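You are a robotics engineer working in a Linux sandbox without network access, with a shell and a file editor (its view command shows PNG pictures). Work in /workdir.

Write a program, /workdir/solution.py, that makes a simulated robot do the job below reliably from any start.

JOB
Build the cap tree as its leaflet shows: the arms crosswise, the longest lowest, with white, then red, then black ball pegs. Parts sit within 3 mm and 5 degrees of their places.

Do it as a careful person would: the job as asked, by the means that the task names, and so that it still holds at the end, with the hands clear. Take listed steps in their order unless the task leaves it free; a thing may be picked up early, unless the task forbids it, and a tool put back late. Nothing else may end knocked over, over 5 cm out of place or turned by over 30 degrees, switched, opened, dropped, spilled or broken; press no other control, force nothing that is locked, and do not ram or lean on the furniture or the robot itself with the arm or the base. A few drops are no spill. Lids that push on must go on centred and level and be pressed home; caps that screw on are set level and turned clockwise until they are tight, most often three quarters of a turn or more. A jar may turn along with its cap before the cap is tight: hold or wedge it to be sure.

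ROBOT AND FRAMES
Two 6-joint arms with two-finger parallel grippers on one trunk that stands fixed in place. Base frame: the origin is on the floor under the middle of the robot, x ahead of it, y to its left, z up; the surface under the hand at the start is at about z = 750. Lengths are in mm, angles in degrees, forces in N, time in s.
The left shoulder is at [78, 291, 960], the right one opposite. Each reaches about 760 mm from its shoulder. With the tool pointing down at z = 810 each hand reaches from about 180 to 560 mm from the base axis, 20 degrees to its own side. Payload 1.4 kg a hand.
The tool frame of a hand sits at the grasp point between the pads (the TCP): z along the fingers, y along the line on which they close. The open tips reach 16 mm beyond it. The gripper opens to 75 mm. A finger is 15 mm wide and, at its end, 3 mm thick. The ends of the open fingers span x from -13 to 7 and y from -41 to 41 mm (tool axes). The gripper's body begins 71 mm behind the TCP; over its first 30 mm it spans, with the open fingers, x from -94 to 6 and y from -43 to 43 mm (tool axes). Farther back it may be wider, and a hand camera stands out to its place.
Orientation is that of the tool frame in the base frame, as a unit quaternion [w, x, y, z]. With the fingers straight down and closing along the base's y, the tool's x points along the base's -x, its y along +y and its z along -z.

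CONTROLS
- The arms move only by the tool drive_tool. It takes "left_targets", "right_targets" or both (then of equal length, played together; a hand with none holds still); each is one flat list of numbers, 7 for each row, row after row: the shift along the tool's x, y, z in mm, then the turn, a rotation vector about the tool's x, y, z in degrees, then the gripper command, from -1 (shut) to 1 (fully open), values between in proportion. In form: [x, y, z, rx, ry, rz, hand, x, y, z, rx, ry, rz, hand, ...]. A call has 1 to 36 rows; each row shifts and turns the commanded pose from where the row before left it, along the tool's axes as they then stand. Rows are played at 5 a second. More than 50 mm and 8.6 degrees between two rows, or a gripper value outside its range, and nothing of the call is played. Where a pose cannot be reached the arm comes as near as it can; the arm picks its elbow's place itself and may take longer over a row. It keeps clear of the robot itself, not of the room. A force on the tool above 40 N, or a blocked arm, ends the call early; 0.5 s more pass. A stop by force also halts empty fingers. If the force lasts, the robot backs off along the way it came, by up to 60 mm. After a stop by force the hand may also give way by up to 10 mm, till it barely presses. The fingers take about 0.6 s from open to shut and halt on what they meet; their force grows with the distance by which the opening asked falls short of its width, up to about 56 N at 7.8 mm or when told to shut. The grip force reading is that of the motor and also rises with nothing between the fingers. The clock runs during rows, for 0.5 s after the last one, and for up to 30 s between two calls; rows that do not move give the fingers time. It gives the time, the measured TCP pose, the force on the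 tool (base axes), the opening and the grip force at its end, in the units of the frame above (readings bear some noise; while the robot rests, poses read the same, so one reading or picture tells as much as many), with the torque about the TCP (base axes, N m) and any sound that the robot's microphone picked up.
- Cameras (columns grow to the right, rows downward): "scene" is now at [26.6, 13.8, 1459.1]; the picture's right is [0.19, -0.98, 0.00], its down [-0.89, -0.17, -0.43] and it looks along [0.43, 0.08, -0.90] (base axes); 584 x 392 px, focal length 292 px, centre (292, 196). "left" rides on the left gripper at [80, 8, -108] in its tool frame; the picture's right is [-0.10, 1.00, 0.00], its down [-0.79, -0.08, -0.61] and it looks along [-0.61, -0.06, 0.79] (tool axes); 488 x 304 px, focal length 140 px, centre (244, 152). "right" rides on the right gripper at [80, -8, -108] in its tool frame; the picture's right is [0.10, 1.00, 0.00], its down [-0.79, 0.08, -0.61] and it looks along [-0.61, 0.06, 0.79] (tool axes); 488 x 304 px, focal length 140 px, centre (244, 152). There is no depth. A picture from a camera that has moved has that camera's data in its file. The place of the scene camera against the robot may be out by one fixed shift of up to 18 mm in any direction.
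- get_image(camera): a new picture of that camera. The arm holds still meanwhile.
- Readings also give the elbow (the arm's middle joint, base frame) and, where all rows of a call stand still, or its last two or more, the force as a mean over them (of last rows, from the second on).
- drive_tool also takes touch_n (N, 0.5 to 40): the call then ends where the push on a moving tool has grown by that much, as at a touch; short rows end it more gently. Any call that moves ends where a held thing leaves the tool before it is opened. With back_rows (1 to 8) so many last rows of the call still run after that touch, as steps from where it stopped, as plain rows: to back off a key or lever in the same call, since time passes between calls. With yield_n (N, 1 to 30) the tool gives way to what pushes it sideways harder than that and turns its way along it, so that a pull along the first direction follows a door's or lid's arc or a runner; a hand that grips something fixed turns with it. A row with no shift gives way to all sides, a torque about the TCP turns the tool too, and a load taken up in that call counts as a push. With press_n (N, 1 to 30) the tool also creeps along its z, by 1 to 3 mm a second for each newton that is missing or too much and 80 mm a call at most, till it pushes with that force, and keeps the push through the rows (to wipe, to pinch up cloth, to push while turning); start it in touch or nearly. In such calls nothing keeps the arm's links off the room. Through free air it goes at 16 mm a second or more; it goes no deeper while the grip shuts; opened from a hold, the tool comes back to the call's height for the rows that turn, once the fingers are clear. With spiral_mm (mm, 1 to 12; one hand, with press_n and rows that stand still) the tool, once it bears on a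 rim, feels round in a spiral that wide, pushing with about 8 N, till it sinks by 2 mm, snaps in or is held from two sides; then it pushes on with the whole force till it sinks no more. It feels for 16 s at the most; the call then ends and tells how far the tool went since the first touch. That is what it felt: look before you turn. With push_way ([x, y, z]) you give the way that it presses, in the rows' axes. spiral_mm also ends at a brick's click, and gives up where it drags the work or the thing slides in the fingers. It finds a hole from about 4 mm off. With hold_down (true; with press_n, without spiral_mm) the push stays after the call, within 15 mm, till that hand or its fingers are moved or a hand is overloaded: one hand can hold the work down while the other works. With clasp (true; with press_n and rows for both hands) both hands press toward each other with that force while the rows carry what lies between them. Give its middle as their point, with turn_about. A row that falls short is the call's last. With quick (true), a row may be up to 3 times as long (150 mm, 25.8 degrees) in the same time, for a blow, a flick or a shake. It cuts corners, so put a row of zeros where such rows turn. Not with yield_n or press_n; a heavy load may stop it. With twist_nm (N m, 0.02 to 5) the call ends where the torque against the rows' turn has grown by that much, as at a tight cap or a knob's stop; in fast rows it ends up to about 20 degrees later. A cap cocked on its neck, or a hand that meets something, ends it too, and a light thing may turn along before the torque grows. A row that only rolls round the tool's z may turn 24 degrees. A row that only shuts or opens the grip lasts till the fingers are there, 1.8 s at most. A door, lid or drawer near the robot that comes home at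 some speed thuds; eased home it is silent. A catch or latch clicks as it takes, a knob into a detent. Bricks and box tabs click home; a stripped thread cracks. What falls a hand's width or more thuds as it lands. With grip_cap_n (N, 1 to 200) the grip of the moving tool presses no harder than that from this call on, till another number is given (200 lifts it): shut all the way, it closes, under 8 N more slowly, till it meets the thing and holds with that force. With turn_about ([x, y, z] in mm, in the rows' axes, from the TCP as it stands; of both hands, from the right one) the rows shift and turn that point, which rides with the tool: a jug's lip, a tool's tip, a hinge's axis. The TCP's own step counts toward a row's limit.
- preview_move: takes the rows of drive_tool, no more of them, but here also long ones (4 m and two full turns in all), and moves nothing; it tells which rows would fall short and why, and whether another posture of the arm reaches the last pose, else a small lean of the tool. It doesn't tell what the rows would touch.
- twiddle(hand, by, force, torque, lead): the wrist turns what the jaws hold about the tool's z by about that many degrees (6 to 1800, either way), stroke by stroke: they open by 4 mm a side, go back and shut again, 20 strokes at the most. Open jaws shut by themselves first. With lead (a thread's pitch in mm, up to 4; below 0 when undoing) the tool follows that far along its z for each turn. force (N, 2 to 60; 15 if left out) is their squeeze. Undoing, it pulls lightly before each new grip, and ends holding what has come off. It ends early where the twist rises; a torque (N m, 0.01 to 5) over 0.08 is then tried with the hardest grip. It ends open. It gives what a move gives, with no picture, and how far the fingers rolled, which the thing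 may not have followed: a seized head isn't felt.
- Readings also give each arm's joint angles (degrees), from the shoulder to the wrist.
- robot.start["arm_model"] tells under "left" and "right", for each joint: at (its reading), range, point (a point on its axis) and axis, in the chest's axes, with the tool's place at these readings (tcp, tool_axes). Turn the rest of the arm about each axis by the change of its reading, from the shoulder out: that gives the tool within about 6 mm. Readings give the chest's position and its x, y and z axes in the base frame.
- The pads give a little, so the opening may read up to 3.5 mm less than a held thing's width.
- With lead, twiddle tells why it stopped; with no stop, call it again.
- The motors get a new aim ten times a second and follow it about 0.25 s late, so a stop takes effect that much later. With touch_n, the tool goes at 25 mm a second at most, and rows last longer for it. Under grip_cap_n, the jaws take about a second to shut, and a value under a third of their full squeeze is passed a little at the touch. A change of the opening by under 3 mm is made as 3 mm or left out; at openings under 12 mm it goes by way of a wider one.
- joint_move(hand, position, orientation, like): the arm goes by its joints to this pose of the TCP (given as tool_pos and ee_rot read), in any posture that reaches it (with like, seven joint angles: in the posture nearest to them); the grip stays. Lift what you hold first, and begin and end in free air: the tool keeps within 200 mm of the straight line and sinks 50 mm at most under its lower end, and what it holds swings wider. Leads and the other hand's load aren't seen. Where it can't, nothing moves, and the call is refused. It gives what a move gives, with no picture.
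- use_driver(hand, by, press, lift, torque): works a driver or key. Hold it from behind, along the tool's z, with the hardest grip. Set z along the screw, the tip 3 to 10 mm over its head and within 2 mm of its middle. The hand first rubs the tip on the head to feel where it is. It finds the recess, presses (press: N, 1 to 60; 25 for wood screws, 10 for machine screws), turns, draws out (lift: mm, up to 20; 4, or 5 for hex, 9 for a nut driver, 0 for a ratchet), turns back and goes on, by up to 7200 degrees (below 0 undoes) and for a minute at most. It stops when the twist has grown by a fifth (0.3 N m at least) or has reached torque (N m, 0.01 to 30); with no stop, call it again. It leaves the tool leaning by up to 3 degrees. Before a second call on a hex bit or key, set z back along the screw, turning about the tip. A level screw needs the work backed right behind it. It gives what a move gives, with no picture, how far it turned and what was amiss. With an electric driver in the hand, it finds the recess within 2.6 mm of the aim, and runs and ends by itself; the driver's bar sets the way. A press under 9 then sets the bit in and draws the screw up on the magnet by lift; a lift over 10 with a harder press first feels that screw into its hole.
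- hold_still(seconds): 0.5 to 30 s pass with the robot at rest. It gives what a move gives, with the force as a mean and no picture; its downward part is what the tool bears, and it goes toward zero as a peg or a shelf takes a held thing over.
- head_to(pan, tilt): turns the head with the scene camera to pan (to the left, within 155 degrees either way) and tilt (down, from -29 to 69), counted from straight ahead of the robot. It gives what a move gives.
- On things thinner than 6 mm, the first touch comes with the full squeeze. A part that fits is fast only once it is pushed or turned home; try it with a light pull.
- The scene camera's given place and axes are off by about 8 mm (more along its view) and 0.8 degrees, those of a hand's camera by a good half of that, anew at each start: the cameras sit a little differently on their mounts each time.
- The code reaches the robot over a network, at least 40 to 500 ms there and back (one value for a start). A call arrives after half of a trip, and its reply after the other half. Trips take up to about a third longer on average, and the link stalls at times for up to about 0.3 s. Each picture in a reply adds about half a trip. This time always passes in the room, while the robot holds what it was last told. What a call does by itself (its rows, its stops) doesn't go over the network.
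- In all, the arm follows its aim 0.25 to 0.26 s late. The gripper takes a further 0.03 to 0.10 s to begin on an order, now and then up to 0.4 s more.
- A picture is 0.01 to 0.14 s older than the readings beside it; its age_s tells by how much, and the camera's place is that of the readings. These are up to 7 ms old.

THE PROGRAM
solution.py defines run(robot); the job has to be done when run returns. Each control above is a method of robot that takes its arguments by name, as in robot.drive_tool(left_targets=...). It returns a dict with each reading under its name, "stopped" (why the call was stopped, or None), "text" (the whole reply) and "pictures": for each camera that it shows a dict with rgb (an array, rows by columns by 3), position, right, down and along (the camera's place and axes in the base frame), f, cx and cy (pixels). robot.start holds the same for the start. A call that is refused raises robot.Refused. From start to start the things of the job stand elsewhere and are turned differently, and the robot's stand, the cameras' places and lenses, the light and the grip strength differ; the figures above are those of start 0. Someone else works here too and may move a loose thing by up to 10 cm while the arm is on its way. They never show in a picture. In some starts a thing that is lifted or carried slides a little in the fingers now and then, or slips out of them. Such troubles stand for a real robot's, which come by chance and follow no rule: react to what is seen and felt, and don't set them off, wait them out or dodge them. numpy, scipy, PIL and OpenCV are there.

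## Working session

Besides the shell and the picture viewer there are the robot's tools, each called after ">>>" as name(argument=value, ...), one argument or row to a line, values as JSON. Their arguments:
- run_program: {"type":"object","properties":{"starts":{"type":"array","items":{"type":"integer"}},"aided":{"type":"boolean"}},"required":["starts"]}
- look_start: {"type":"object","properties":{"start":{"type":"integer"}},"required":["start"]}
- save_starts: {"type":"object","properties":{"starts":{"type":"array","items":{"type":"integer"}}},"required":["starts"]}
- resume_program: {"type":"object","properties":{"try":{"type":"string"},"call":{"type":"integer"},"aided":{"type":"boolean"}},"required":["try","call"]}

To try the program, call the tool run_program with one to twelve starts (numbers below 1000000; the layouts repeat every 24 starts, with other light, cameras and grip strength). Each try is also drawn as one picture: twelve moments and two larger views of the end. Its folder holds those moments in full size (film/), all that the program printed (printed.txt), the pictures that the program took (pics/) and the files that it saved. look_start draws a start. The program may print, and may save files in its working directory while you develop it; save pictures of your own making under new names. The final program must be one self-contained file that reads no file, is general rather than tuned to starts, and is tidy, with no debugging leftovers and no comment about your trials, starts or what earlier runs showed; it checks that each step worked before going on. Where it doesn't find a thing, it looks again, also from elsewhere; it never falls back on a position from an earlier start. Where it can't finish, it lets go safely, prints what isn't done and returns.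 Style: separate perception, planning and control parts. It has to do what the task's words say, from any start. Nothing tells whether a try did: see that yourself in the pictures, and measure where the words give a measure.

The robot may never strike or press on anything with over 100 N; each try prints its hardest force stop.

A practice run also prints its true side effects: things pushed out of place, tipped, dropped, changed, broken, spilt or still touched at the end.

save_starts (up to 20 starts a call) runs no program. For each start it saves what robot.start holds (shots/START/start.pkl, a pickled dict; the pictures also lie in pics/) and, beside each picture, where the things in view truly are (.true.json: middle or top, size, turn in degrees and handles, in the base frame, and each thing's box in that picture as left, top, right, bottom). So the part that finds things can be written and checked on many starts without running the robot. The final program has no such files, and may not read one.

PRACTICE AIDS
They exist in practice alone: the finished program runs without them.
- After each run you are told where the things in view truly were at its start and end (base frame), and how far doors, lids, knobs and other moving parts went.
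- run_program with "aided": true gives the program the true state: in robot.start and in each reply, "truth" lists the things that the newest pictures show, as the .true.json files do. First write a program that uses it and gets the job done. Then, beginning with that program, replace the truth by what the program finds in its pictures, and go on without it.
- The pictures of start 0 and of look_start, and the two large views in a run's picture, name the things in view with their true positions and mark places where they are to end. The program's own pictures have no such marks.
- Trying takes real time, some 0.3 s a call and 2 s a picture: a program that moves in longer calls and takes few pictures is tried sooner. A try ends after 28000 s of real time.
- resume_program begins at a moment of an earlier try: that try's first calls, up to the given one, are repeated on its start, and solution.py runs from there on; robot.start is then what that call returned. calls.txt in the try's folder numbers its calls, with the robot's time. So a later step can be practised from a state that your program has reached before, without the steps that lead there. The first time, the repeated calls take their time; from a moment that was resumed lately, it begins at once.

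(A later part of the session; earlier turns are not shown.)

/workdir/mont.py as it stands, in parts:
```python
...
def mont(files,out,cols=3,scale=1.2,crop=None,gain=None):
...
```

```bash
cd /workdir && cat src/m_handling.py
```

```text
# =============================================================================
# Control: picking up, seating and letting go
# =============================================================================

PROBE_DEPTH, CHAMFER, PUSH_LAG, TOUCH_FORCE, RELIEF = 6.0, 1.4, 3.5, 4.5, 6.0
# How far the camera may misjudge a held part's range, and how much nearer than it is a ball looks.
RANGE_DOUBT, BALL_BIAS = 4.0, 0.9
# Degrees: a turn that takes up all of an arm's play on its tenon, and how far pictures may misjudge the foot.
FEEL_TURN, HEADING_DOUBT = 5.6, 3.5
# Where a part is tried when it does not go in: along the camera's sight, across it, and turned.
PECKS = [(0, 0, 0), (0, 0, 0), (-1.8, 0, 0), (1.8, 0, 0), (0, 1.8, 2), (0, -1.8, -2), (0, 0, 0), (-3.4, 0, 0),
         (3.4, 0, 0), (-1.9, -2, 2), (1.9, 2, -2), (-1.9, 2, 0), (1.9, -2, 0), (0, 3.5, 0), (0, -3.5, 0)]


class Handler:
    """One hand at work on one body.

    `target` is the tool pose that it is working toward, `grasp` the body's pose in the hand that this was planned for.
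    """

    def __init__(self, rig, hand, body, grips):
        self.rig, self.belief, self.tracker = rig, rig.belief, rig.tracker
        self.hand, self.arm, self.body, self.grips = hand, rig.arms[hand], body, grips
        self.target, self.grasp, self.engaged, self.failures = None, None, False, 0

    @property
    def holding(self):
        return self.body in self.belief.riders(self.hand)

    # ---- picking up

    def _reach(self, grip, look):
        """Bring the hand to this grip on the body; `look` is called at the halts on the way."""
        body = self.body

        def tool(share):
            T = body.T @ grip
            return shifted(T, share * self.grips.retreat(T, body.T))

        self.target = tool(0)
        self.arm.set_opening(self.grips.opening)
        self.rig.travel(self.hand, self.belief.joints_for(self.hand, tool(1)))
        for share, within in ((0.4, 1.5), (0, 0.5)):
            look()
            self.engaged = True
            self.arm.settle(tool(share), within)

    def shove(self, grip, place):
        """Push the body along the ground to the place, and see where it has got to."""
        arm, body = self.arm, self.body
        self._reach(grip, lambda: self.rig.look(self.hand))
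        slack = spread((5, 6, 0.3), (0.3, 0.3, 4), body.T[:3, :3])
        way = place.T[:3, 3] - body.T[:3, 3]
        self.belief.displace(body, place.T, slack)
        arm.slide(shifted(arm.tool, way + PUSH_GAP * unit(way)), 5.0)
        arm.slide(shifted(arm.tool, -PUSH_GAP * unit(way)))
        self.get_clear()
        self.tracker.recapture(self.rig.look(self.hand), body, 4 * slack)
        debug_body(self.rig, "shoved", body)  #DBG

    def drag(self, grip, place):
        """Slide a body that is too heavy to lift along the board to the place, with some of its weight taken."""
        arm, body = self.arm, self.body
        self._take(grip)
        try:
            arm.push(shifted(arm.tool, RELIEF * Z), 3)
            for _ in range(2):
                arm.push(place.T @ inv(body.local), 6)
            arm.relax()
        finally:
            if self.holding:
                self.belief.attach(body, None)
                self.belief.loosen(body, spread(2, (1, 1, 3)))
        self.get_clear()
        self.tracker.recapture(self.rig.look(self.hand), body, spread((5, 5, 1), (1, 1, 5)), 6)
        self.tracker.rest_on_ground(body)
        debug_body(self.rig, "dragged", body)  #DBG

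    def swing(self, grip, place, yaw):
        """Take a seated peg, and with it turn its arm by that angle within the play of the arm's seat."""
        bar, pivot = place.base, place.base.centre
        self._take(grip)
        place.part = None
        self.arm.settle(turned(self.arm.tool, yaw, pivot), 0.4)
        self.belief.displace(bar, turned(bar.T, yaw, pivot), spread(0.2, (0.3, 0.3, 0.6)))
        self._release(place)

    def pick(self, grip):
        """Take the body at this grip and lift it."""
        arm, body = self.arm, self.body
        self._take(grip)
        arm.slide(shifted(arm.tool, lift_from(body.T) * Z))
        self.engaged = False
        view = self.rig.look(self.hand)
        self.tracker.recapture(view, body, self._slip(), 10)
        if not self.tracker.measure(view, body).found and not self.tracker.recapture(view, body, 9 * self._slip(), 80):
            raise Trouble(f"the {body.name} is not seen in the hand")
        debug_body(self.rig, "held", body)  #DBG
        note("   local", body.name, np.degrees(np.arcsin(body.local[1, :3])))  #DBG

    def _confirm(self, planned):
        """Check with a picture that the body lies as it did when the grip was chosen."""
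        body, view = self.body, self.rig.look(self.hand)
        slack = spread((35, 6, 1), (3, 1, 4), body.T[:3, :3]) if body.kind == "arm" else spread((7, 7, 1), (6, 6, 12))
        fit = self.tracker.match(view, body) if self.tracker.recapture(view, body, slack, 12) else view.fits[body]
        debug_body(self.rig, "confirm q%.2f c%.2f" % (fit.quality, fit.colour), body)  #DBG
        if fit.pixels < 60 and not fit.found:
            raise Trouble(f"the {body.name} is hidden from the {self.hand} camera")
        if not fit.found or fit.quality < 0.5:
            self.belief.forget(body)
            raise Misplaced(f"the {body.name} is not where it was")
        if self.rig.lost():
            raise Misplaced("something has been moved")
        off = gap_between(planned, body.T, body.centre)
        if norm(off[:3]) > 8 or norm(off[3:]) > 12:
            raise Shifted(f"the {body.name} lies otherwise than thought")

    def _take(self, grip):
        """Bring the hand to this grip and shut the fingers on the body."""
        arm, body, belief, planned = self.arm, self.body, self.belief, self.body.T
        self._reach(grip, lambda: self._confirm(planned))
        arm.set_opening(0)
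        if not WIDTH[body.kind] - 5 < arm.opening < self.grips.opening - JAW_ROOM + 4:
            belief.forget(body)
            raise Misplaced(f"the fingers missed the {body.name}")
        belief.attach(body, self.hand)
        belief.loosen(body, spread((0.4, 2, 0.4), (2, 1, 2), arm.tool[:3, :3]))
        if body.kind in ("foot", "arm", "block"):
            self.tracker.rest_in_jaws(body)

    def _slip(self):
        """How the body can slide and turn between the pads."""
        rocking = 6 if self.body.kind in ("peg", "top") else 1
        return spread((4, 0.5, 4), (rocking, 8, rocking), self.arm.tool[:3, :3])

    def _watch(self, place):
        """Bring the belief about the held body and the one that takes it up to date."""
        tracker, body, view = self.tracker, self.body, self.rig.look(self.hand)
        if not tracker.recapture(view, body, self._slip(), 4):
            fit = tracker.match(view, body)
            note("   in hand q%.2f c%.2f" % (fit.quality, fit.colour), fit.twist, fit.strayed)  #DBG
            if fit.strayed:
                tracker.measure(view, body, fit)
            if not fit.found and not tracker.recapture(view, body, 9 * self._slip(), 80) and place.depth:
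                raise Trouble(f"the {body.name} is not seen in the hand")
        debug_seat(self.rig, place, body)  #DBG
        before, now = apply(self.grasp, body.shape.centre), apply(body.local, body.shape.centre)
        if norm(now - before) > 10 or angle(self.grasp[:3, 2], body.local[:3, 2]) > 14:
            raise Shifted(f"the {body.name} has slid in the fingers")
        return view

    # ---- setting down

    def put(self, place, turn):
        """Set the held body at the place, turned there by `turn`, and let go of it."""
        def tool(height, aside=np.zeros(6)):
            seat = place.seat
            return twist(aside, seat[:3, 3]) @ shifted(seat @ turn, height * Z) @ inv(self.body.local)

        self.target, self.grasp = tool(0), self.body.local.copy()
        above = np.array([tool(place.depth + height) for height in (45, 34, 24, HOVER)])
        postures = self.belief.joints_for(self.hand, above)
        room = self.rig.room(self.hand).clearance(postures) + np.minimum(joint_margin(postures), 6) * 3
        self.rig.travel(self.hand, postures[room.argmax()])
        self._find_base(place, self._watch(place))
        self.engaged = True
        self.arm.settle(tool(place.depth + 11), 2)
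        self._watch(place)
        aside = self._enter(place, tool) if place.depth else np.zeros(6)
        self._lower(place, lambda height: tool(height, aside / 2))
        if place.base.kind == "arm":
            self._watch_touch(place)
        if place.depth and self._sunk(place) < PROBE_DEPTH:
            raise Trouble(f"the {self.body.name} sticks at the mouth of its seat")
        if place.base.kind == "foot" and self.body.kind == "arm":
            self._feel_heading(place)
        self._release(place)

    def _find_base(self, place, view):
        """Make sure that the tree stands where it is believed to."""
        foot = place.support
        if foot.kind == "foot":
            self.tracker.recapture(view, foot, spread((8, 8, 0.3), (0.1, 0.1, 6)), 6)
            fits = [self.tracker.match(view, body) for body in self.belief.family(foot)]
            there = [fit.found or fit.quality > 0.6 or fit.colour > 0.85 for fit in fits]
            if sum(fit.size * (-1 if seen else 1) for fit, seen in zip(fits, there)) > 8:
                raise Misplaced("the tree is not where it was")

    def _sight(self, place):
        return unit(place.mouth - self.belief.frame(("camera", self.hand))[:3, 3])

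    def _height(self, place):
        return place.offset(self.body, place.seat)[2]

    def _sunk(self, place):
        return place.depth - self._height(place)

    def _enter(self, place, tool):
        """Start the body into its seat. Returns the twist aside at which it went in."""
        arm, ahead = self.arm, unit(self._sight(place) * [1, 1, 0])
        bias = BALL_BIAS * (self.body.kind == "peg")
        for along, across, yaw in PECKS:
            aside = np.r_[(along - bias) * ahead + across * np.cross(Z, ahead), 0, 0, yaw]
            arm.settle(tool(place.depth + 4, aside), 0.8)
            self._watch(place)
            arm.settle(tool(place.depth + 3, aside), 0.35, 4)
            debug_seat(self.rig, place, self.body, arm.reply, "ready")  #DBG
            if self._probe(place, tool(place.depth - PROBE_DEPTH, aside)):
                return aside
            note("MISS", self.body.name, along, across, yaw)  #DBG
            self._learn_from_rim(place)
            debug_seat(self.rig, place, self.body, None, "rim")  #DBG
            arm.push(shifted(arm.tool, (PROBE_DEPTH + 3) * Z), 4)
            self._allow_for_touch(place)
            self._let_rest(place)
        raise Trouble(f"the {self.body.name} does not go into its seat")

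    def _probe(self, place, T):
        """Feel down toward T, and work in a body that has begun to enter. Returns whether it has gone into its seat."""
        resistance = self.arm.upthrust + TOUCH_FORCE
        if self._feel_down(place, T, resistance):
            return True
        if self._sunk(place) < CHAMFER:
            return False
        self.arm.wiggle(2.5)
        note("   wiggle")  #DBG
        return self._feel_down(place, T, resistance)

    def _feel_down(self, place, T, resistance):
        arm = self.arm
        for _ in range(3):
            if arm.upthrust < resistance and self._sunk(place) < PROBE_DEPTH - 2:
                arm.push(T, 2.5)
        debug_seat(self.rig, place, self.body, arm.reply, "probe")  #DBG
        self._watch_touch(place)
        return self._sunk(place) > PROBE_DEPTH * (0.5 if arm.upthrust < resistance else 0.75)

    def _watch_touch(self, place):
        """See how far the body has gone in. A peg that has missed its hole has tipped the loose arm down instead."""
        tipped = place.tipped(self._sunk(place)) if place.base.kind == "arm" else None
        self._allow_for_touch(place)
        view = self._watch(place)
        if tipped is not None:
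            self.tracker.prefer(view, place.base, tipped)
            debug_seat(self.rig, place, self.body, None, "touch")  #DBG

    def _learn_from_rim(self, place):
        """A body that has missed is down on the rim of its seat. If it looks higher, its range has been misjudged."""
        if self._sunk(place) < 0:
            belief, doubt = self.belief, np.r_[RANGE_DOUBT * self._sight(place), 0, 0, 0]
            belief.loosen(self.body, np.outer(doubt, doubt))
            belief.settle(belief.between(self.body, place.base, place.mouth)[0][2:3], [self._sunk(place)], [1.0])

    def _allow_for_touch(self, place):
        """A touch may tip a loose arm and shift the foot a little."""
        if place.base.kind == "arm":
            self.belief.loosen(place.base, spread(0.2, (0.5, 2.5, 0.7), place.base.T[:3, :3]))
        if place.support.kind == "foot":
            self.belief.loosen(place.support, spread((0.3, 0.3, 0.02), (0.03, 0.03, 0.08)))

    def _let_rest(self, place):
        """Once the touch is over, a tipped arm lies flat again."""
        if place.base.kind == "arm":
            self.tracker.rest_in_seat(place.bearer)

    def _lower(self, place, tool):
        """Go down till the body rests."""
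        for _ in range(12):
            target = max(self._height(place) - 7, -0.5)
            stopped = self.arm.push(tool(target), 2.5)
            note("   lower", target, self._height(place))  #DBG
            if stopped or target < 0 or self._height(place) > target + PUSH_LAG:
                break
        self.arm.ease_off()

    def _feel_heading(self, place):
        """Turn the first arm either way against the tenon's flanks. Midway between them lies the foot's heading."""
        arm, belief, body, foot = self.arm, self.belief, self.body, place.support
        pivot, stops = place.T[:3, 3], []
        for way in (1, -1):
            arm.relax()
            if arm.push(turned(arm.tool, way * FEEL_TURN, pivot), 8):
                return
            belief.loosen(foot, spread((1.5, 1.5, 0.05), (0.03, 0.03, HEADING_DOUBT)))
            belief.loosen(body, spread(0.5, (0.3, 0.3, 1.5)))
            self.tracker.measure(self.rig.look(self.hand), body)
            stops.append(body.T)
        play = gap_between(stops[1], stops[0], pivot)[5] / 2
        note("   FEEL play %.2f" % play, place.offset(body, place.T), "true", [t['yaw'] for t in self.rig.truth if t['name'] in ('tree foot', 'long arm')])  #DBG
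        belief.settle(belief.between(body, foot, pivot)[0][5:], [-play - place.offset(body, place.T)[5]], [0.15])
        arm.relax()
        arm.push(turned(arm.tool, play, pivot), 8)

    def _release(self, place):
        body, belief = self.body, self.belief
        debug_seat(self.rig, place, body, self.arm.reply, "down")  #DBG
        belief.attach(body, None)
        fall = self._height(place) * Z * (place.depth > 0)
        belief.displace(body, shifted(body.T, -fall), spread(1.2, 1.5) if place.depth else spread(2.5, 5))
        self._allow_for_touch(place)
        self.get_clear()
        self._let_rest(place)
        view = self.rig.look(self.hand)
        self.tracker.recapture(view, body, spread(5, 7), 6, fall)
        debug_seat(self.rig, place, body, None, "after")  #DBG
        if not self.tracker.match(view, body).found:
            belief.forget(body)
            raise Misplaced(f"the {body.name} did not stay where it was put")
        if place.support.kind == "board":
            self.tracker.rest_on_ground(body)
        elif not self.tracker.adopt(place):
            raise Trouble(f"the {body.name} does not sit right")

    def get_clear(self):
        """Draw the hand away from its work: straight up with a load, else opened and as far as there is room."""
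        if not self.engaged:
            return
        if not self.holding:
            self.arm.set_opening(self.grips.opening)
        T = self.arm.tool
        way = Z * 35 if self.holding else self.grips.retreat(T, np.eye(4))
        ends = np.array([shifted(T, share * way) for share in (1, 0.8, 0.6, 0.4)])
        postures = self.belief.joints_for(self.hand, ends)
        self.engaged = False
        self.arm.slide(ends[np.minimum(self.rig.room(self.hand).clearance(postures), 6).argmax()])
```

```bash
cd /workdir && cat src/d_belief.py src/e_tracking.py
```

```text
# =============================================================================
# Perception: what is believed about the robot and the things
# =============================================================================

ARM_ERRORS = {"base": spread(7, 1.2), "joints": np.diag([1.0, 2, 2, 2, 2, 2]) ** 2, "flange": spread(2, 0.5),
              "drift": spread(1.5, 0.25), "mount": spread(4, 0.6)}
ORIGIN = np.zeros(3)


def tool_reading(reply, hand):
    w, x, y, z = reply[f"{hand}_ee_rot"]
    return pose(Rotation.from_quat([x, y, z, w]).as_matrix(), reply[f"{hand}_tool_pos"])


def to_base(T, centre, pivot):
    """Matrix that restates a twist about `centre` of frame T as one about the pivot in base axes."""
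    return carry_over(pivot - apply(T, centre)) @ np.kron(np.eye(2), T[:3, :3])


class Belief:
    """A Kalman filter over the poses of the things and the errors of the arms and cameras.

    Each source of error has six terms. `sway` says how they move a frame: a hand, a camera
    ("camera", name) or a body.
    """

    def __init__(self, start):
        self.P, self.slots, self.error, self.bodies = np.zeros((0, 0)), {}, {}, []
        self.joints, self.opening, self.mount = {}, {}, {}
        for hand in SIDE:
            for name, covariance in ARM_ERRORS.items():
                self._open((hand, name), covariance)
            self.mount[hand] = inv(tool_reading(start, hand)) @ camera_pose(start["pictures"][hand])
        self._open(("scene", "mount"), spread(13, 1.0))
        self.mount["scene"] = camera_pose(start["pictures"]["scene"])
        self.read(start)

    def _open(self, key, covariance):
        n = len(self.P)
        self.slots[key], self.error[key] = slice(n, n + 6), np.zeros(6)
        self.P = np.pad(self.P, (0, 6))
        self.P[n:, n:] = covariance

    def add(self, body, covariance, seen_by=None):
        """Take in a body; the covariance is about its centre, in base axes, as against `seen_by`."""
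        self._open(body, np.zeros((6, 6)))
        self.bodies.append(body)
        if seen_by:
            self._restate(body, self.sway(seen_by, body.centre))
        self.loosen(body, covariance)

    def forget(self, body):
        self.bodies.remove(body)
        gone = self.slots.pop(body)
        self.P = np.delete(np.delete(self.P, gone, 0), gone, 1)
        self.slots = {key: slice(6 * k, 6 * k + 6) for k, key in enumerate(self.slots)}

    def loosen(self, body, covariance):
        """Allow for the body having moved by a twist about its centre (base axes)."""
        A = np.kron(np.eye(2), body.T[:3, :3].T)
        self.P[self.slots[body], self.slots[body]] += A @ covariance @ A.T

    def _restate(self, body, sway):
        F = np.eye(len(self.P))
        F[self.slots[body]] = np.kron(np.eye(2), body.T[:3, :3].T) @ sway
        self.P = F @ self.P @ F.T

    def attach(self, body, parent):
        """Let the body ride with another parent from now on."""
        self._restate(body, self.sway(body, body.centre) - self.sway(parent, body.centre))
        body.parent, body.local = parent, inv(self.frame(parent)) @ body.T

    def displace(self, body, T, covariance):
        """Take in that the body has moved, to about T."""
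        body.local = inv(self.frame(body.parent)) @ T
        self._refresh()
        self.loosen(body, covariance)

    def family(self, body):
        """The body and all that it bears."""
        return [body] + [member for rider in self.riders(body) for member in self.family(rider)]

    def of_kind(self, name):
        return [body for body in self.bodies if name in (body.name, body.kind)]

    def riders(self, parent):
        return [body for body in self.bodies if body.parent == parent]

    # ---- the arms

    def read(self, reply):
        for hand in SIDE:
            self.opening[hand] = reply[f"{hand}_finger_gap"]
            self.moved(hand, tool_reading(reply, hand))

    def moved(self, hand, reading):
        q, drift = inverse(hand, reading), self.slots[hand, "drift"]
        keep = np.exp(-norm(q - self.joints.get(hand, q)) / 30)
        self.P[drift] *= keep
        self.P[:, drift] *= keep
        self.P[drift, drift] += (1 - keep ** 2) * ARM_ERRORS["drift"]
        self.error[hand, "drift"] *= keep
        self.joints[hand] = q
        self._refresh()

    def _ends(self, hand):
        return (twist(self.error[hand, "base"], SHOULDER[hand]),
                twist(self.error[hand, "flange"] + self.error[hand, "drift"], ORIGIN))

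    def arm(self, hand, q):
        """Like `forward`, but where the arm truly is at these joint readings."""
        base, flange = self._ends(hand)
        T, places, axes = forward(hand, q + self.error[hand, "joints"])
        return base @ T @ flange, apply(base, places), axes @ base[:3, :3].T

    def joints_for(self, hand, T):
        """The joint readings at which the tool truly is at T."""
        base, flange = self._ends(hand)
        return inverse(hand, inv(base) @ T @ inv(flange)) - self.error[hand, "joints"]

    # ---- frames

    def frame(self, frame):
        if frame is None:
            return np.eye(4)
        if isinstance(frame, Body):
            return self.frame(frame.parent) @ frame.local
        if frame in SIDE:
            return self.arm(frame, self.joints[frame])[0]
        name = frame[1]
        return self.frame(name if name in SIDE else None) @ self.mount[name] @ twist(self.error[name, "mount"], ORIGIN)

    def sway(self, frame, pivot):
        """The frame's twist about the pivot for each error term."""
        H = np.zeros((6, len(self.P)))
        if isinstance(frame, Body):
            H = self.sway(frame.parent, pivot)
            H[:, self.slots[frame]] = to_base(frame.T, frame.shape.centre, pivot)
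        elif frame in SIDE:
            T, places, axes = self.arm(frame, self.joints[frame])
            H[:, self.slots[frame, "base"]] = carry_over(pivot - SHOULDER[frame])
            H[:, self.slots[frame, "joints"]] = np.c_[np.radians(np.cross(axes, pivot - places)), axes].T
            H[:, self.slots[frame, "flange"]] = H[:, self.slots[frame, "drift"]] = to_base(T, ORIGIN, pivot)
        elif frame is not None:
            name = frame[1]
            H = self.sway(name if name in SIDE else None, pivot)
            H[:, self.slots[name, "mount"]] = to_base(self.frame(frame), ORIGIN, pivot)
        return H

    def between(self, frame, other, pivot):
        """Sway and covariance of one frame against another."""
        H = self.sway(frame, pivot) - self.sway(other, pivot)
        return H, H @ self.P @ H.T

    def _refresh(self):
        for body in self.bodies:
            body.T = self.frame(body)

    # ---- learning

    def learn(self, H, information, pull, floor):
        """Take in a measured twist H x, given in information form, with a floor under its noise."""
        soften = np.linalg.inv(np.eye(len(H)) + information @ floor)
        information, pull = soften @ information, soften @ pull
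        gain = self.P @ H.T @ np.linalg.inv(np.eye(len(H)) + information @ H @ self.P @ H.T)
        change = gain @ pull
        self.P = self.P - gain @ information @ H @ self.P
        self.P = (self.P + self.P.T) / 2
        for key, slot in self.slots.items():
            if isinstance(key, Body):
                key.local = key.local @ twist(change[slot], key.shape.centre)
            else:
                self.error[key] += change[slot]
        self._refresh()

    def settle(self, H, values, deviations):
        """Take in that H x has these values, each within its deviation."""
        weights = np.diag(np.asarray(deviations, float) ** -2)
        self.learn(H, weights, weights @ values, 0 * weights)



# =============================================================================
# Perception: following the known things from picture to picture
# =============================================================================

BOARD_POINTS = np.array(list(product(range(-165, 170, 15), range(-300, 305, 15), [8.5])), float)
# A part that has slid home is nearer to its seat than this, and one that has stuck is farther (mm, degrees).
SEATED = np.array([4.5, 8.0])
# The foot's post shows its heading poorly (degrees); once it bears an arm, the arm is the better guide.
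POST_DOUBT = 1.0, 20.0


def sight_noise(view, body):
    """What a fit can't be trusted on: a fraction of a pixel, and the range told from a small outline."""
    sight = body.centre - view.eye
    distance, radius = norm(sight), body.shape.radius
    pixel = distance / view.f
    range_noise = 0.25 * pixel * max(1.0, distance / radius)
    noise = spread(0.15 * pixel, np.degrees(0.25 * pixel / radius))
    noise[:3, :3] += np.outer(sight, sight) * (range_noise / distance) ** 2
    return noise


def colour_match(view, body, blockers):
    """The share of the body's visible surface that has its colour, and the size of that in pixels."""
    shape = body.shape
    points, normals = apply(body.T, shape.skin + 0.5 * shape.normals), shape.normals @ body.T[:3, :3].T
    sight = view.eye - points
    facing = (normals * sight).sum(1) / norm(sight, axis=1)
    points = points[(facing > 0.4) & view.sees(points, list(blockers) + [body.solid])]
    if not len(points):
        return 0.0, 0.0
    uv, depth = view.project(points)
    return view.sample(uv, view.shares[body.colour]).mean(), ((6 * view.f / depth) ** 2).sum()


class Tracker:
    """Brings pictures into the belief."""

    def __init__(self, belief):
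        self.belief, self.board_tone = belief, {}
        self.finger_fits = dict.fromkeys(SIDE, 0)

    @property
    def board(self):
        return self.belief.of_kind("board")[0]

    def frame(self, camera, picture):
        """The view of a new picture, with the robot masked out."""
        belief, view = self.belief, View(camera, picture)
        if camera in SIDE:
            belief.moved(camera, view.T @ inv(belief.mount[camera]))
            self._fit_fingers(view)
        else:
            belief.mount[camera] = view.T
        self._mask_robot(view)
        return view

    def absorb(self, view):
        """Learn from a view. Its `fits` then tell how each body in sight matched."""
        self._register(view)
        self._sort_colours(view)
        order = sorted(self.belief.bodies, key=lambda b: -b.shape.radius)
        view.fits = {body: self.measure(view, body) for body in order if body.parent not in SIDE}
        view.anchor = inv(self.board.T) @ view.T
        return view

    def renew(self, views):
        """Bring earlier views in line with where the board is now believed to be."""
        for view in views:
            view.T = self.board.T @ view.anchor
        return views

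    def rest_on_ground(self, body):
        """Take in that a body which stands about upright on the table or the board does so exactly."""
        base, board = body.T[:3, 3], self.board
        ground, level, deviations = None, TABLE_Z, (0.3, 0.03, 0.03)
        if body is not board:
            sole = body.shape.skin[body.shape.skin[:, 2] < 0.5]
            outside = board.distance(at_level(apply(body.T, sole)[:, :2], board.T[2, 3] + 4))
            on_board, off_board = (outside < 0).mean() > 0.6, outside.min() > 2
            in_rack = min(norm((apply(board.T, [*hole, 0]) - base)[:2]) for hole in RACK_HOLES) < 9
            ground, level = board, board.T[2, 3] + 8 * on_board + 2 * (in_rack and body.kind == "peg")
            if not (on_board or off_board) or abs(base[2] - level) > 6 or angle(body.axis, Z) > 12:
                return
            deviations = {"peg": (0.3, 0.5, 0.5), "foot": (0.3, 0.05, 0.05)}.get(body.kind, (0.3, 0.2, 0.2))
        H = self.belief.between(body, ground, base)[0][2:5]
        self.belief.settle(H, np.r_[level - base[2], rotvec(turn_onto(body.axis, Z))[:2]], deviations)

    def adopt(self, place):
        """If a loose part sits home at a place of the tree, make it that place's part. Returns whether one does."""
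        place.part = None
        if place.base in self.belief.bodies:
            for body in self.belief.of_kind(place.name):
                if body.parent is None and (norm(place.offset(body, place.seat).reshape(2, 3), axis=1) < SEATED).all():
                    place.part = body
                    self.belief.attach(body, place.base)
                    self.rest_in_seat(place)
                    return True
        return False

    def rest_in_seat(self, place):
        """Take in that a seated part has no more play against its base than the fit leaves."""
        part, seat = place.part, place.seat
        H = self.belief.between(part, place.base, seat[:3, 3])[0][:5]
        play = np.array([0.5, 0.5, 0.3, 0.4, 0.4]) * (2 if part.kind == "peg" else 1)
        self.belief.settle(H, -place.offset(part, seat)[:5], play)

    def rest_in_jaws(self, body):
        """Take in that the faces of a squared part lie flat on the pads; one that was gripped askew may have turned."""
        belief, tool = self.belief, self.belief.frame(body.parent)[:3, :3]
        faces = np.vstack([body.T[:3, :3].T, -body.T[:3, :3].T])
        askew = rotvec(turn_onto(faces[(faces @ tool[:, 1]).argmax()], tool[:, 1]))
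        belief.loosen(body, spread(norm(askew) / 10, norm(askew) / 2.5))
        note("   askew", body.name, askew @ tool)  #DBG
        if norm(askew) < 7:
            H = belief.between(body, body.parent, body.centre)[0][3:]
            belief.settle(tool.T[::2] @ H, tool.T[::2] @ askew, (1.0, 1.0))

    def _aim(self, view):
        view.T = self.belief.frame(("camera", view.camera))

    def _mask_robot(self, view):
        self._aim(view)
        view.mask_shape(CHEST, CHEST_MARGIN, [body for body in self.belief.bodies if body.kind != "board"])
        for hand in SIDE:
            T, places, axes = self.belief.arm(hand, self.belief.joints[hand])
            opening = self.belief.opening[hand]
            if hand == view.camera:
                for hull in gripper_hulls(opening):
                    view.paint(view.free, apply(T, hull), 0)
            else:
                spheres = gripper_spheres(opening)
                view.mask_spheres(apply(T, spheres[:, :3]), spheres[:, 3] + 6)
                view.mask_spheres(*link_spheres(places, axes))

    def _fit_fingers(self, view):
        """Find how the camera sits on its gripper, from the first pictures of the empty fingers."""
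        belief, hand = self.belief, view.camera
        if self.finger_fits[hand] >= 5 or belief.riders(hand) or belief.opening[hand] < 30:
            return
        self._aim(view)
        T = belief.frame(hand)
        H, S = belief.between(hand, ("camera", hand), T[:3, 3])
        ends = finger_edges(belief.opening[hand])
        fit = Fit([view], lambda _, motion: [apply(motion @ T, p) for p in ends], T[:3, 3], S + spread(1, 0.2))
        if fit.quality > 0.6:
            self.finger_fits[hand] += 1
            belief.learn(H, fit.information, fit.pull, spread((1, 1, 2.5), 1, T[:3, :3]))

    def _register(self, view):
        """Place the camera against all the things at rest, taken as one."""
        belief = self.belief
        self._aim(view)
        H, S = belief.between(self.board, ("camera", view.camera), view.eye)
        resting = [body.solid for body in belief.bodies if body.parent not in SIDE]
        carried = [body.solid for body in belief.bodies if body.parent in SIDE]
        fit = fit_things([view], resting, view.eye, 1.5 * S + spread(1, 0.2), carried)
        view.registration = fit  #DBG
        if fit.size > 20 and fit.quality > 0.3:
            belief.learn(H, fit.information, fit.pull, spread(2, 0.4))
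        self._aim(view)

    def _sort_colours(self, view):
        points = apply(self.board.T, BOARD_POINTS)
        steep = view.eye[2] - points[:, 2] > 0.6 * norm(view.eye - points, axis=1)
        points = points[steep & view.sees(points, [body.solid for body in self.belief.bodies])]
        if len(points) > 150 or (len(points) and view.camera not in self.board_tone):
            self.board_tone[view.camera] = np.median(view.sample(view.project(points)[0], view.tones), 0)
        view.sort_colours(self.board_tone.get(view.camera, self.board_tone["scene"]), self.board)

    def match(self, view, body, slack=0.0):
        """Fit one body where it is expected, give or take `slack`."""
        belief = self.belief
        self._aim(view)
        H, S = belief.between(body, ("camera", view.camera), body.centre)
        others = [other.solid for other in belief.bodies if other is not body]
        fit = fit_things([view], [body.solid], body.centre, 2 * S + spread(0.7, 0.3) + slack, others)
        fit.sway, fit.strayed = H, fit.misfit(S + 3 * sight_noise(view, body)) > 4.5
        fit.colour, fit.pixels = colour_match(view, Body(body.name, fit.motion @ body.T), others)
        plain = fit.colour > 0.2 or body.kind == "board" or (fit.size > 9 and fit.quality > 0.7)
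        fit.found = fit.size > 5 and fit.quality > 0.4 and plain
        return fit

    def measure(self, view, body, fit=None):
        """Learn from a good match of one body. One that is far off is put down to the body having moved."""
        fit = fit or self.match(view, body)
        if fit.found:
            if fit.strayed and body.kind != "board":
                self.belief.loosen(body, np.outer(fit.twist, fit.twist) + np.diag(fit.twist ** 2) / 4)
            noise = sight_noise(view, body)
            if body.kind == "foot":
                noise[5, 5] += POST_DOUBT[bool(self.belief.riders(body))] ** 2
            self.belief.learn(fit.sway, fit.information, fit.pull, noise)
            self._aim(view)
        return fit

    def prefer(self, view, body, T):
        """Take the body to be at about T, if it matches there better than where it is believed to be."""
        others, near = [other.solid for other in self.belief.bodies if other is not body], spread(0.7, 1)
        self._aim(view)
        here, there = (fit_things([view], [(body.shape, P)], body.centre, near, others) for P in (body.T, T))
        note("   prefer %.1f %.2f / %.1f %.2f" % (here.score, here.quality, there.score, there.quality), gap_between(body.T, there.motion @ T, body.centre))  #DBG
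        if there.score > here.score:
            self.belief.displace(body, there.motion @ T, near / 4)

    def recapture(self, view, body, slack, tries=24, shift=(0, 0, 0)):
        """Look for a body, with all that it bears, that may have moved by as much as `slack`, or just by `shift`.

        The belief changes only where another pose matches clearly better. Returns whether it did.
        """
        belief, pivot = self.belief, body.centre
        family = belief.family(body)
        others = [other.solid for other in belief.bodies if other not in family]
        near = 2 * belief.between(body, ("camera", view.camera), pivot)[1] + spread(0.7, 0.3)
        self._aim(view)

        def attempt(motion, prior):
            fit = fit_things([view], [(b.shape, motion @ b.T) for b in family], apply(motion, pivot), prior, others)
            return fit.score, fit.quality, fit.motion @ motion

        here = attempt(np.eye(4), near)
        guesses = np.random.default_rng(0).multivariate_normal(np.zeros(6), slack, tries)
        guesses[0] = *shift, 0, 0, 0
        score, quality, motion = max((attempt(twist(d, pivot), near + slack / 8) for d in guesses), key=lambda a: a[0])
        colour = colour_match(view, Body(body.name, motion @ body.T), others)[0]
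        moved = score > here[0] + 4 + 0.15 * abs(here[0]) and quality > max(0.5, here[1] + 0.08) and colour > 0.3
        note("   recapture", body.name, "here %.1f %.2f" % here[:2], "best %.1f %.2f c%.2f" % (score, quality, colour), gap_between(body.T, motion @ body.T, pivot), moved)  #DBG
        if moved:
            finer = [attempt(twist(d / 3, apply(motion, pivot)) @ motion, near) for d in guesses[1:13]]
            motion = max([(score, quality, motion)] + finer, key=lambda a: a[0])[2]
            belief.displace(body, motion @ body.T, slack / 30)
            self.measure(view, body)
        return moved
```

```bash
cd /workdir && python3 -c "
from mont import mont
mont(['runs/028_start75/o%03d_left.jpg'%i for i in (2,9,10,11,12,15)],'tmp_m.jpg',2,1.0,None)" ; cat mont.py; sed -n 90,330p runs/028_start75/log.txt | grep -v "^play" | cut -c1-200 | grep -n -i "MOVE\|TROUBLE\|gone\|PLAN\|stop\|True$" | head -40
```

```text
import cv2,numpy as np,sys,glob,os
def mont(files,out,cols=3,scale=1.2,crop=None,gain=None):
    ims=[]
    for f in files:
        i=cv2.imread(f) if isinstance(f,str) else f
        if crop: i=i[crop[1]:crop[3],crop[0]:crop[2]]
        g=gain or min(3,200/max(np.percentile(i,98),1))
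        i=cv2.resize(np.clip(i*float(g),0,255).astype('uint8'),None,fx=scale,fy=scale,interpolation=cv2.INTER_CUBIC)
        if isinstance(f,str): cv2.putText(i,os.path.basename(f),(2,12),0,0.45,(0,255,255),1)
        ims.append(i)
    H=max(i.shape[0] for i in ims);W=max(i.shape[1] for i in ims)
    ims=[cv2.copyMakeBorder(i,0,H-i.shape[0],0,W-i.shape[1],0) for i in ims]
    while len(ims)%cols: ims.append(ims[0]*0)
    cv2.imwrite(out,np.vstack([np.hstack(ims[r:r+cols]) for r in range(0,len(ims),cols)]))
101:   in hand q0.67 c0.76 [-0.1  0.4  1.9  0.4  1.5  0. ] True
```

```bash
cd /workdir && cat src/c_vision.py
```

```text
# =============================================================================
# Perception: fitting shapes to the edges in a picture
# =============================================================================

CLUTTER = 0.15
GAMMA = 2.2
# Colours against the board's, in logarithms of brightness, red over green and blue over green:
# how common they are, their mean, and the Cholesky factor of their scatter.
PALETTE = {
    "board": (1.0, (0.02, 0, 0), (0.2, -0.003, 0.017, 0.006, -0.01, 0.023)),
    "table": (1.0, (0.05, -0.09, 0.32), (0.23, 0, 0.02, 0, -0.008, 0.021)),
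    "timber": (0.5, (-0.22, 0.12, -0.11), (0.26, -0.022, 0.028, 0.042, -0.032, 0.035)),
    "walnut": (0.3, (-0.56, 0.12, 0.05), (0.25, -0.035, 0.05, 0.035, -0.04, 0.038)),
    "white": (0.3, (0.24, -0.11, 0.2), (0.24, -0.013, 0.022, 0.026, -0.02, 0.026)),
    "red": (0.6, (-0.8, 0.98, 0.16), (0.3, -0.12, 0.2, 0.04, 0, 0.08)),
    "black": (0.3, (-1.03, -0.1, 0.32), (0.28, -0.02, 0.042, 0.012, -0.025, 0.057))}
# Out of the sun the table comes near to black, but stays brighter and bluer than this.
SHADE = (-0.7, 0.36)


def colour_shares(tones, odds, unevenness=1.0):
    """How likely each of the tones is each colour of the palette, with these odds and this much light and shade."""
    shares = {}
    for name, (common, mean, factor) in PALETTE.items():
        L = np.zeros((3, 3))
        L[np.tril_indices(3)] = factor
        L[0, 0] *= unevenness
        z = (tones - np.float32(mean)) @ np.float32(np.linalg.inv(L).T)
        shares[name] = np.float32(common / np.linalg.det(L)) * odds.get(name, 1) / (1 + (z * z).sum(2) / 5) ** 4
    total = sum(shares.values()) + 1
    return {name: share / total for name, share in shares.items()}


def camera_pose(picture):
    u, _, v = np.linalg.svd(np.array([picture["right"], picture["down"], picture["along"]], float).T)
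    return pose(u @ v, picture["position"])


class View:
    """A picture, the pose of its camera, and which of its pixels the robot leaves free."""

    def __init__(self, camera, picture):
        self.camera, self.T = camera, camera_pose(picture)
        self.f, self.middle = picture["f"], np.array([picture["cx"], picture["cy"]]) - 0.5
        rgb = np.asarray(picture["rgb"], np.float32)[..., :3]
        level = max(float(np.percentile(rgb, 75)), 10)
        self.light = cv2.GaussianBlur((rgb / level) ** GAMMA, (0, 0), 0.6)
        r, g, b = np.moveaxis(np.log(level * self.light ** (1 / GAMMA) + 2.5), 2, 0)
        self.tones = np.dstack([(r + g + b) / 3, r - g, b - g])
        self.free = np.ones(rgb.shape[:2], np.uint8)
        self.shares, self.fits, self.bare, self.anchor = {}, {}, None, None

    def sort_colours(self, board_tone, board):
        """Make maps of the bare ground, and of how likely each pixel shows each colour of the palette.

        Sun and shade are told from the bare ground around each pixel, and taken out.
        """
        def haze(image):
            small = cv2.resize(image, None, fx=0.25, fy=0.25, interpolation=cv2.INTER_AREA)
            return cv2.resize(cv2.GaussianBlur(small, (0, 0), 7), self.free.shape[::-1])

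        on_board = cv2.GaussianBlur(np.float32(self.depth_map([board]) > 0), (0, 0), 2)
        odds = {"board": np.minimum(2 * on_board, 1) + 0.002, "table": np.minimum(2 - 2 * on_board, 1) + 0.002}
        tones = cv2.GaussianBlur(self.tones, (0, 0), 0.6) - np.float32(board_tone)
        shares = colour_shares(tones, odds, 1.4)
        shaded = shares["black"] * (tones[..., ::2] > SHADE).all(2) * (1 - on_board)
        self.bare = shares["table"] + shaded + shares["board"] + 0.2 * on_board > 0.5
        shaded = np.maximum(shaded, np.minimum(shares["black"], 6 * shares["table"]))
        sure = {"board": shares["board"], "table": shares["table"] + shaded}
        ground = {name: ((share > 0.8) * np.float32(self.free))[..., None] for name, share in sure.items()}
        light = haze(sum(share * (tones - np.float32(PALETTE[name][1])) for name, share in ground.items()))
        light /= haze(sum(ground.values()))[..., None] + 0.12
        self.shares = colour_shares(tones - light * np.float32([0.8, 1, 1]), odds)

    @property
    def eye(self):
        return self.T[:3, 3]

    def project(self, points):
        q = (points - self.eye) @ self.T[:3, :3]
        return q[..., :2] / np.maximum(q[..., 2:], 1e-3) * self.f + self.middle, q[..., 2]

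    def ray(self, uv):
        d = (np.asarray(uv, float) - self.middle) / self.f
        return np.concatenate([d, np.ones(d.shape[:-1] + (1,))], -1) @ self.T[:3, :3].T

    def sample(self, uv, image):
        """Values of a map of the picture's size at pixel places (..., 2); zero outside it."""
        count = uv.size // 2
        flat = np.zeros((count // 512 + 1, 512, 2), np.float32)
        flat.reshape(-1, 2)[:count] = np.clip(uv.reshape(-1, 2), -9, 9999)
        values = cv2.remap(image, flat, None, cv2.INTER_LINEAR)
        return values.reshape((-1,) + image.shape[2:])[:count].reshape(uv.shape[:-1] + image.shape[2:])

    def paint(self, image, points, value, rim=3):
        """Fill the convex hull of the points."""
        uv, depth = self.project(points)
        if (depth > 10).sum() > 2:
            hull = cv2.convexHull(np.clip(uv[depth > 10], -3000, 3000).round().astype(np.int32))
            cv2.fillConvexPoly(image, hull, value)
            cv2.polylines(image, [hull], True, value, rim)

    def depth_map(self, bodies, rim=1):
        """Roughly how far each pixel is from the nearest of the bodies; zero where it shows none."""
        depths = np.zeros(self.free.shape, np.float32)
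        hulls = [apply(body.T, hull) for body in bodies for hull in body.shape.hulls]
        for depth, k in sorted((-self.project(hull.mean(0))[1], k) for k, hull in enumerate(hulls)):
            self.paint(depths, hulls[k], max(-float(depth), 1), rim)
        return depths

    def mask_shape(self, shape, margin, unless):
        """Mask a fixed shape, but not where one of the bodies `unless` is in front of it."""
        rows, columns = self.free.shape
        uv = np.stack(np.meshgrid(np.arange(columns // 4) * 4 + 1.5, np.arange(rows // 4) * 4 + 1.5), -1)
        depths = self.sample(uv, self.depth_map(unless, 17)).reshape(-1, 1)
        ends = self.eye + np.where(depths > 0, depths, 2000) * self.ray(uv).reshape(-1, 3)
        hidden = shape.blocks(ends, self.eye, -margin)
        self.free[cv2.resize(np.uint8(hidden).reshape(uv.shape[:2]), (columns, rows)) > 0] = 0

    def mask_spheres(self, centres, radii):
        uv, depth = self.project(centres)
        for p, d, r in zip(uv, depth, radii):
            if d > r and np.abs(p).max() < 3000:
                stretch = np.hypot(1, norm(p - self.middle) / self.f)
                cv2.circle(self.free, (int(p[0]), int(p[1])), int(self.f * r / d * stretch + 2), 0, -1)

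    def sees(self, points, blockers=()):
        """Which points lie in the free part of the picture with none of the (shape, pose) before them."""
        uv, depth = self.project(points)
        ok = (depth > 15) & (uv > 3).all(1) & (uv < np.array(self.free.shape[::-1]) - 4).all(1)
        ok[ok] = self.free[uv[ok, 1].round().astype(int), uv[ok, 0].round().astype(int)] > 0
        for shape, T in blockers:
            d, c = points[ok] - self.eye, apply(T, shape.centre) - self.eye
            t = np.clip(d @ c / np.maximum((d * d).sum(1), 1e-9), 0, 1)
            near = np.flatnonzero(ok)[norm(d * t[:, None] - c, axis=1) < shape.radius]
            if len(near):
                back = inv(T)
                ok[near] = ~shape.blocks(apply(back, points[near]), apply(back, self.eye))
        return ok

    def outline(self, things, blockers=()):
        """The visible pieces of the outlines of (shape, pose) things."""
        ends = [[apply(T, p) for p in shape.outline(apply(inv(T), self.eye), 6 / self.f)] for shape, T in things]
        a, b = np.vstack([e[0] for e in ends]), np.vstack([e[1] for e in ends])
        ok = self.sees((a + b) / 2, list(things) + list(blockers))
        return a[ok], b[ok]


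class Edges:
    """Pieces of a model's outline laid over a picture, and the picture's edges beside each."""

    def __init__(self, view, starts, ends):
        along = view.project(ends)[0] - view.project(starts)[0]
        length = norm(along, axis=1)
        ok = (length > 1) & (length < 40)
        self.view, self.points, self.along = view, ((starts + ends) / 2)[ok], along[ok]
        self.uv = view.project(self.points)[0]
        self.normal = (along[:, ::-1] * [-1, 1] / np.maximum(length, 1e-9)[:, None])[ok]
        self.weight = np.minimum(length[ok] / 6, 1)

    def jacobian(self, pivot):
        """Pixels that each piece moves along its normal for a twist about the pivot."""
        R = self.view.T[:3, :3]
        q = (self.points - self.view.eye) @ R
        g = np.c_[self.normal, -(self.normal * q[:, :2]).sum(1) / q[:, 2]] * self.view.f / q[:, 2:] @ R.T
        return np.c_[g, np.radians(np.cross(self.points - pivot, g))]

    def contrast(self, reach):
        """Offsets along the normals, and there the slope of the colour and its weight by brightness."""
        offsets = np.arange(-reach - 1.5, reach + 1.6, 0.5)
        grid = (self.uv[:, None, None] + np.linspace(-0.4, 0.4, 5)[:, None, None] * self.along[:, None, None]
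                + offsets[:, None] * self.normal[:, None, None])
        inside = np.clip(grid, 0, np.array(self.view.free.shape[::-1]) - 1)
        light = self.view.sample(inside, self.view.light).mean(1)
        colour = 130 * light ** (1 / GAMMA)

        def slope(values):
            step = values[:, 4:] - values[:, :-4]
            grey = step.mean(2, keepdims=True)
            return np.sqrt(grey[..., 0] ** 2 + 3 * ((step - grey) ** 2).mean(2))

        return offsets[2:-2], slope(light), slope(colour) * 2 / np.sqrt(colour[:, 2:-2].mean(2) + 20)

    def peaks(self, reach, keep):
        """Offsets and strengths (0 to 1) of the strongest edges beside each piece."""
        offsets, slope, contrast = self.contrast(reach)
        left, middle, right = slope[:, :-2], slope[:, 1:-1], slope[:, 2:]
        strength = np.where((middle > left) & (middle >= right), contrast[:, 1:-1], 0)
        place = offsets[1:-1] + (strength > 0) * 0.25 * (left - right) / np.minimum(left - 2 * middle + right, -1e-9)
        best = np.argsort(-strength, 1)[:, :keep]
        strength = np.take_along_axis(strength, best, 1) ** 2
        return np.take_along_axis(place, best, 1), strength / (strength + 1)


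class Fit:
    """The motion that lays an outline onto the edges in some views, within a prior covariance.

    `outline(view, motion)` gives the visible pieces after that motion. The result is `motion` and
    its `twist` about the pivot, the views' `information` on it, and `quality`, the matched share.
    """

    def __init__(self, views, outline, pivot, prior, rounds=3):
        L, z = np.linalg.cholesky(prior + 1e-6 * np.eye(6)), np.zeros(6)
        self.quality = self.size = self.score = 0.0
        self.twist, self.motion = np.zeros(6), np.eye(4)
        self.information, self.pull = np.zeros((6, 6)), np.zeros(6)
        for turn in range(rounds):
            edges = [Edges(view, *outline(view, twist(L @ z, pivot))) for view in views]
            weight = np.concatenate([e.weight for e in edges])
            if weight.sum() < 3:
                return
            J = np.vstack([e.jacobian(pivot + (L @ z)[:3]) for e in edges]) @ L
            z, curvature, match = self._solve(edges, weight, J, z, wide=turn == 0)
        back = np.linalg.inv(L)
        self.twist, self.motion = L @ z, twist(L @ z, pivot)
        self.information, self.pull = back.T @ curvature @ back, back.T @ (curvature @ z + z)
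        self.size = weight.sum()
        self.quality = match @ weight / self.size
        self.score = np.log((CLUTTER + match) / (CLUTTER + 0.3)) @ weight - z @ z / 2

    def misfit(self, covariance):
        """How many deviations the fitted twist is from none at all, if this covariance is allowed for."""
        weighted = np.linalg.solve(np.eye(6) + self.information @ covariance, self.information @ self.twist)
        return np.sqrt(max(self.twist @ weighted, 0))

    @staticmethod
    def _solve(edges, w, J, z, wide):
        scatter = np.percentile(norm(J, axis=1), 70) if wide else 0
        peaks = [e.peaks(np.ceil(np.clip(3 * scatter, 4, 45)), 8 if scatter > 2 else 3) for e in edges]
        place, strength = (np.vstack(part) for part in zip(*peaks))
        place = place + (J @ z)[:, None]

        def likeness(guesses, blur):
            return strength * np.exp(-0.5 * (((guesses @ J.T)[..., None] - place) / blur) ** 2)

        def merit(guesses, blur):
            return np.log(CLUTTER + likeness(guesses, blur).max(2)) @ w - 0.5 * (guesses ** 2).sum(1)

        guesses, blurs = z[None], [1.1, 0.9, 0.7, 0.6, 0.5, 0.5]
        if scatter > 0.8:
            blur = np.clip(scatter / 3, 1, 3)
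            guesses = np.random.default_rng(0).normal(size=(int(np.clip(40 * scatter ** 2, 60, 1500)), 6))
            guesses[0] = z
            merits = np.concatenate([merit(part, blur) for part in np.array_split(guesses, 10)])
            guesses, blurs = guesses[np.argsort(-merits)[:20]], np.geomspace(blur, 0.6, 8)
        for blur in blurs:
            share = likeness(guesses, blur)
            share *= (w / blur ** 2)[:, None] / (CLUTTER + share.sum(2, keepdims=True))
            curvature = (J.T * share.sum(2)[:, None]) @ J
            guesses = np.linalg.solve(curvature + np.eye(6), ((share * place).sum(2) @ J)[..., None])[..., 0]
        k = np.argmax(merit(guesses, 0.7))
        return guesses[k], curvature[k], likeness(guesses[k:k + 1], 0.7)[0].max(1)


def fit_things(views, things, pivot, prior, blockers=(), rounds=3):
    """Fit (shape, pose) things that move as one."""
    def outline(view, motion):
        return view.outline([(shape, motion @ T) for shape, T in things], blockers)

    return Fit(views, outline, pivot, prior, rounds)
```

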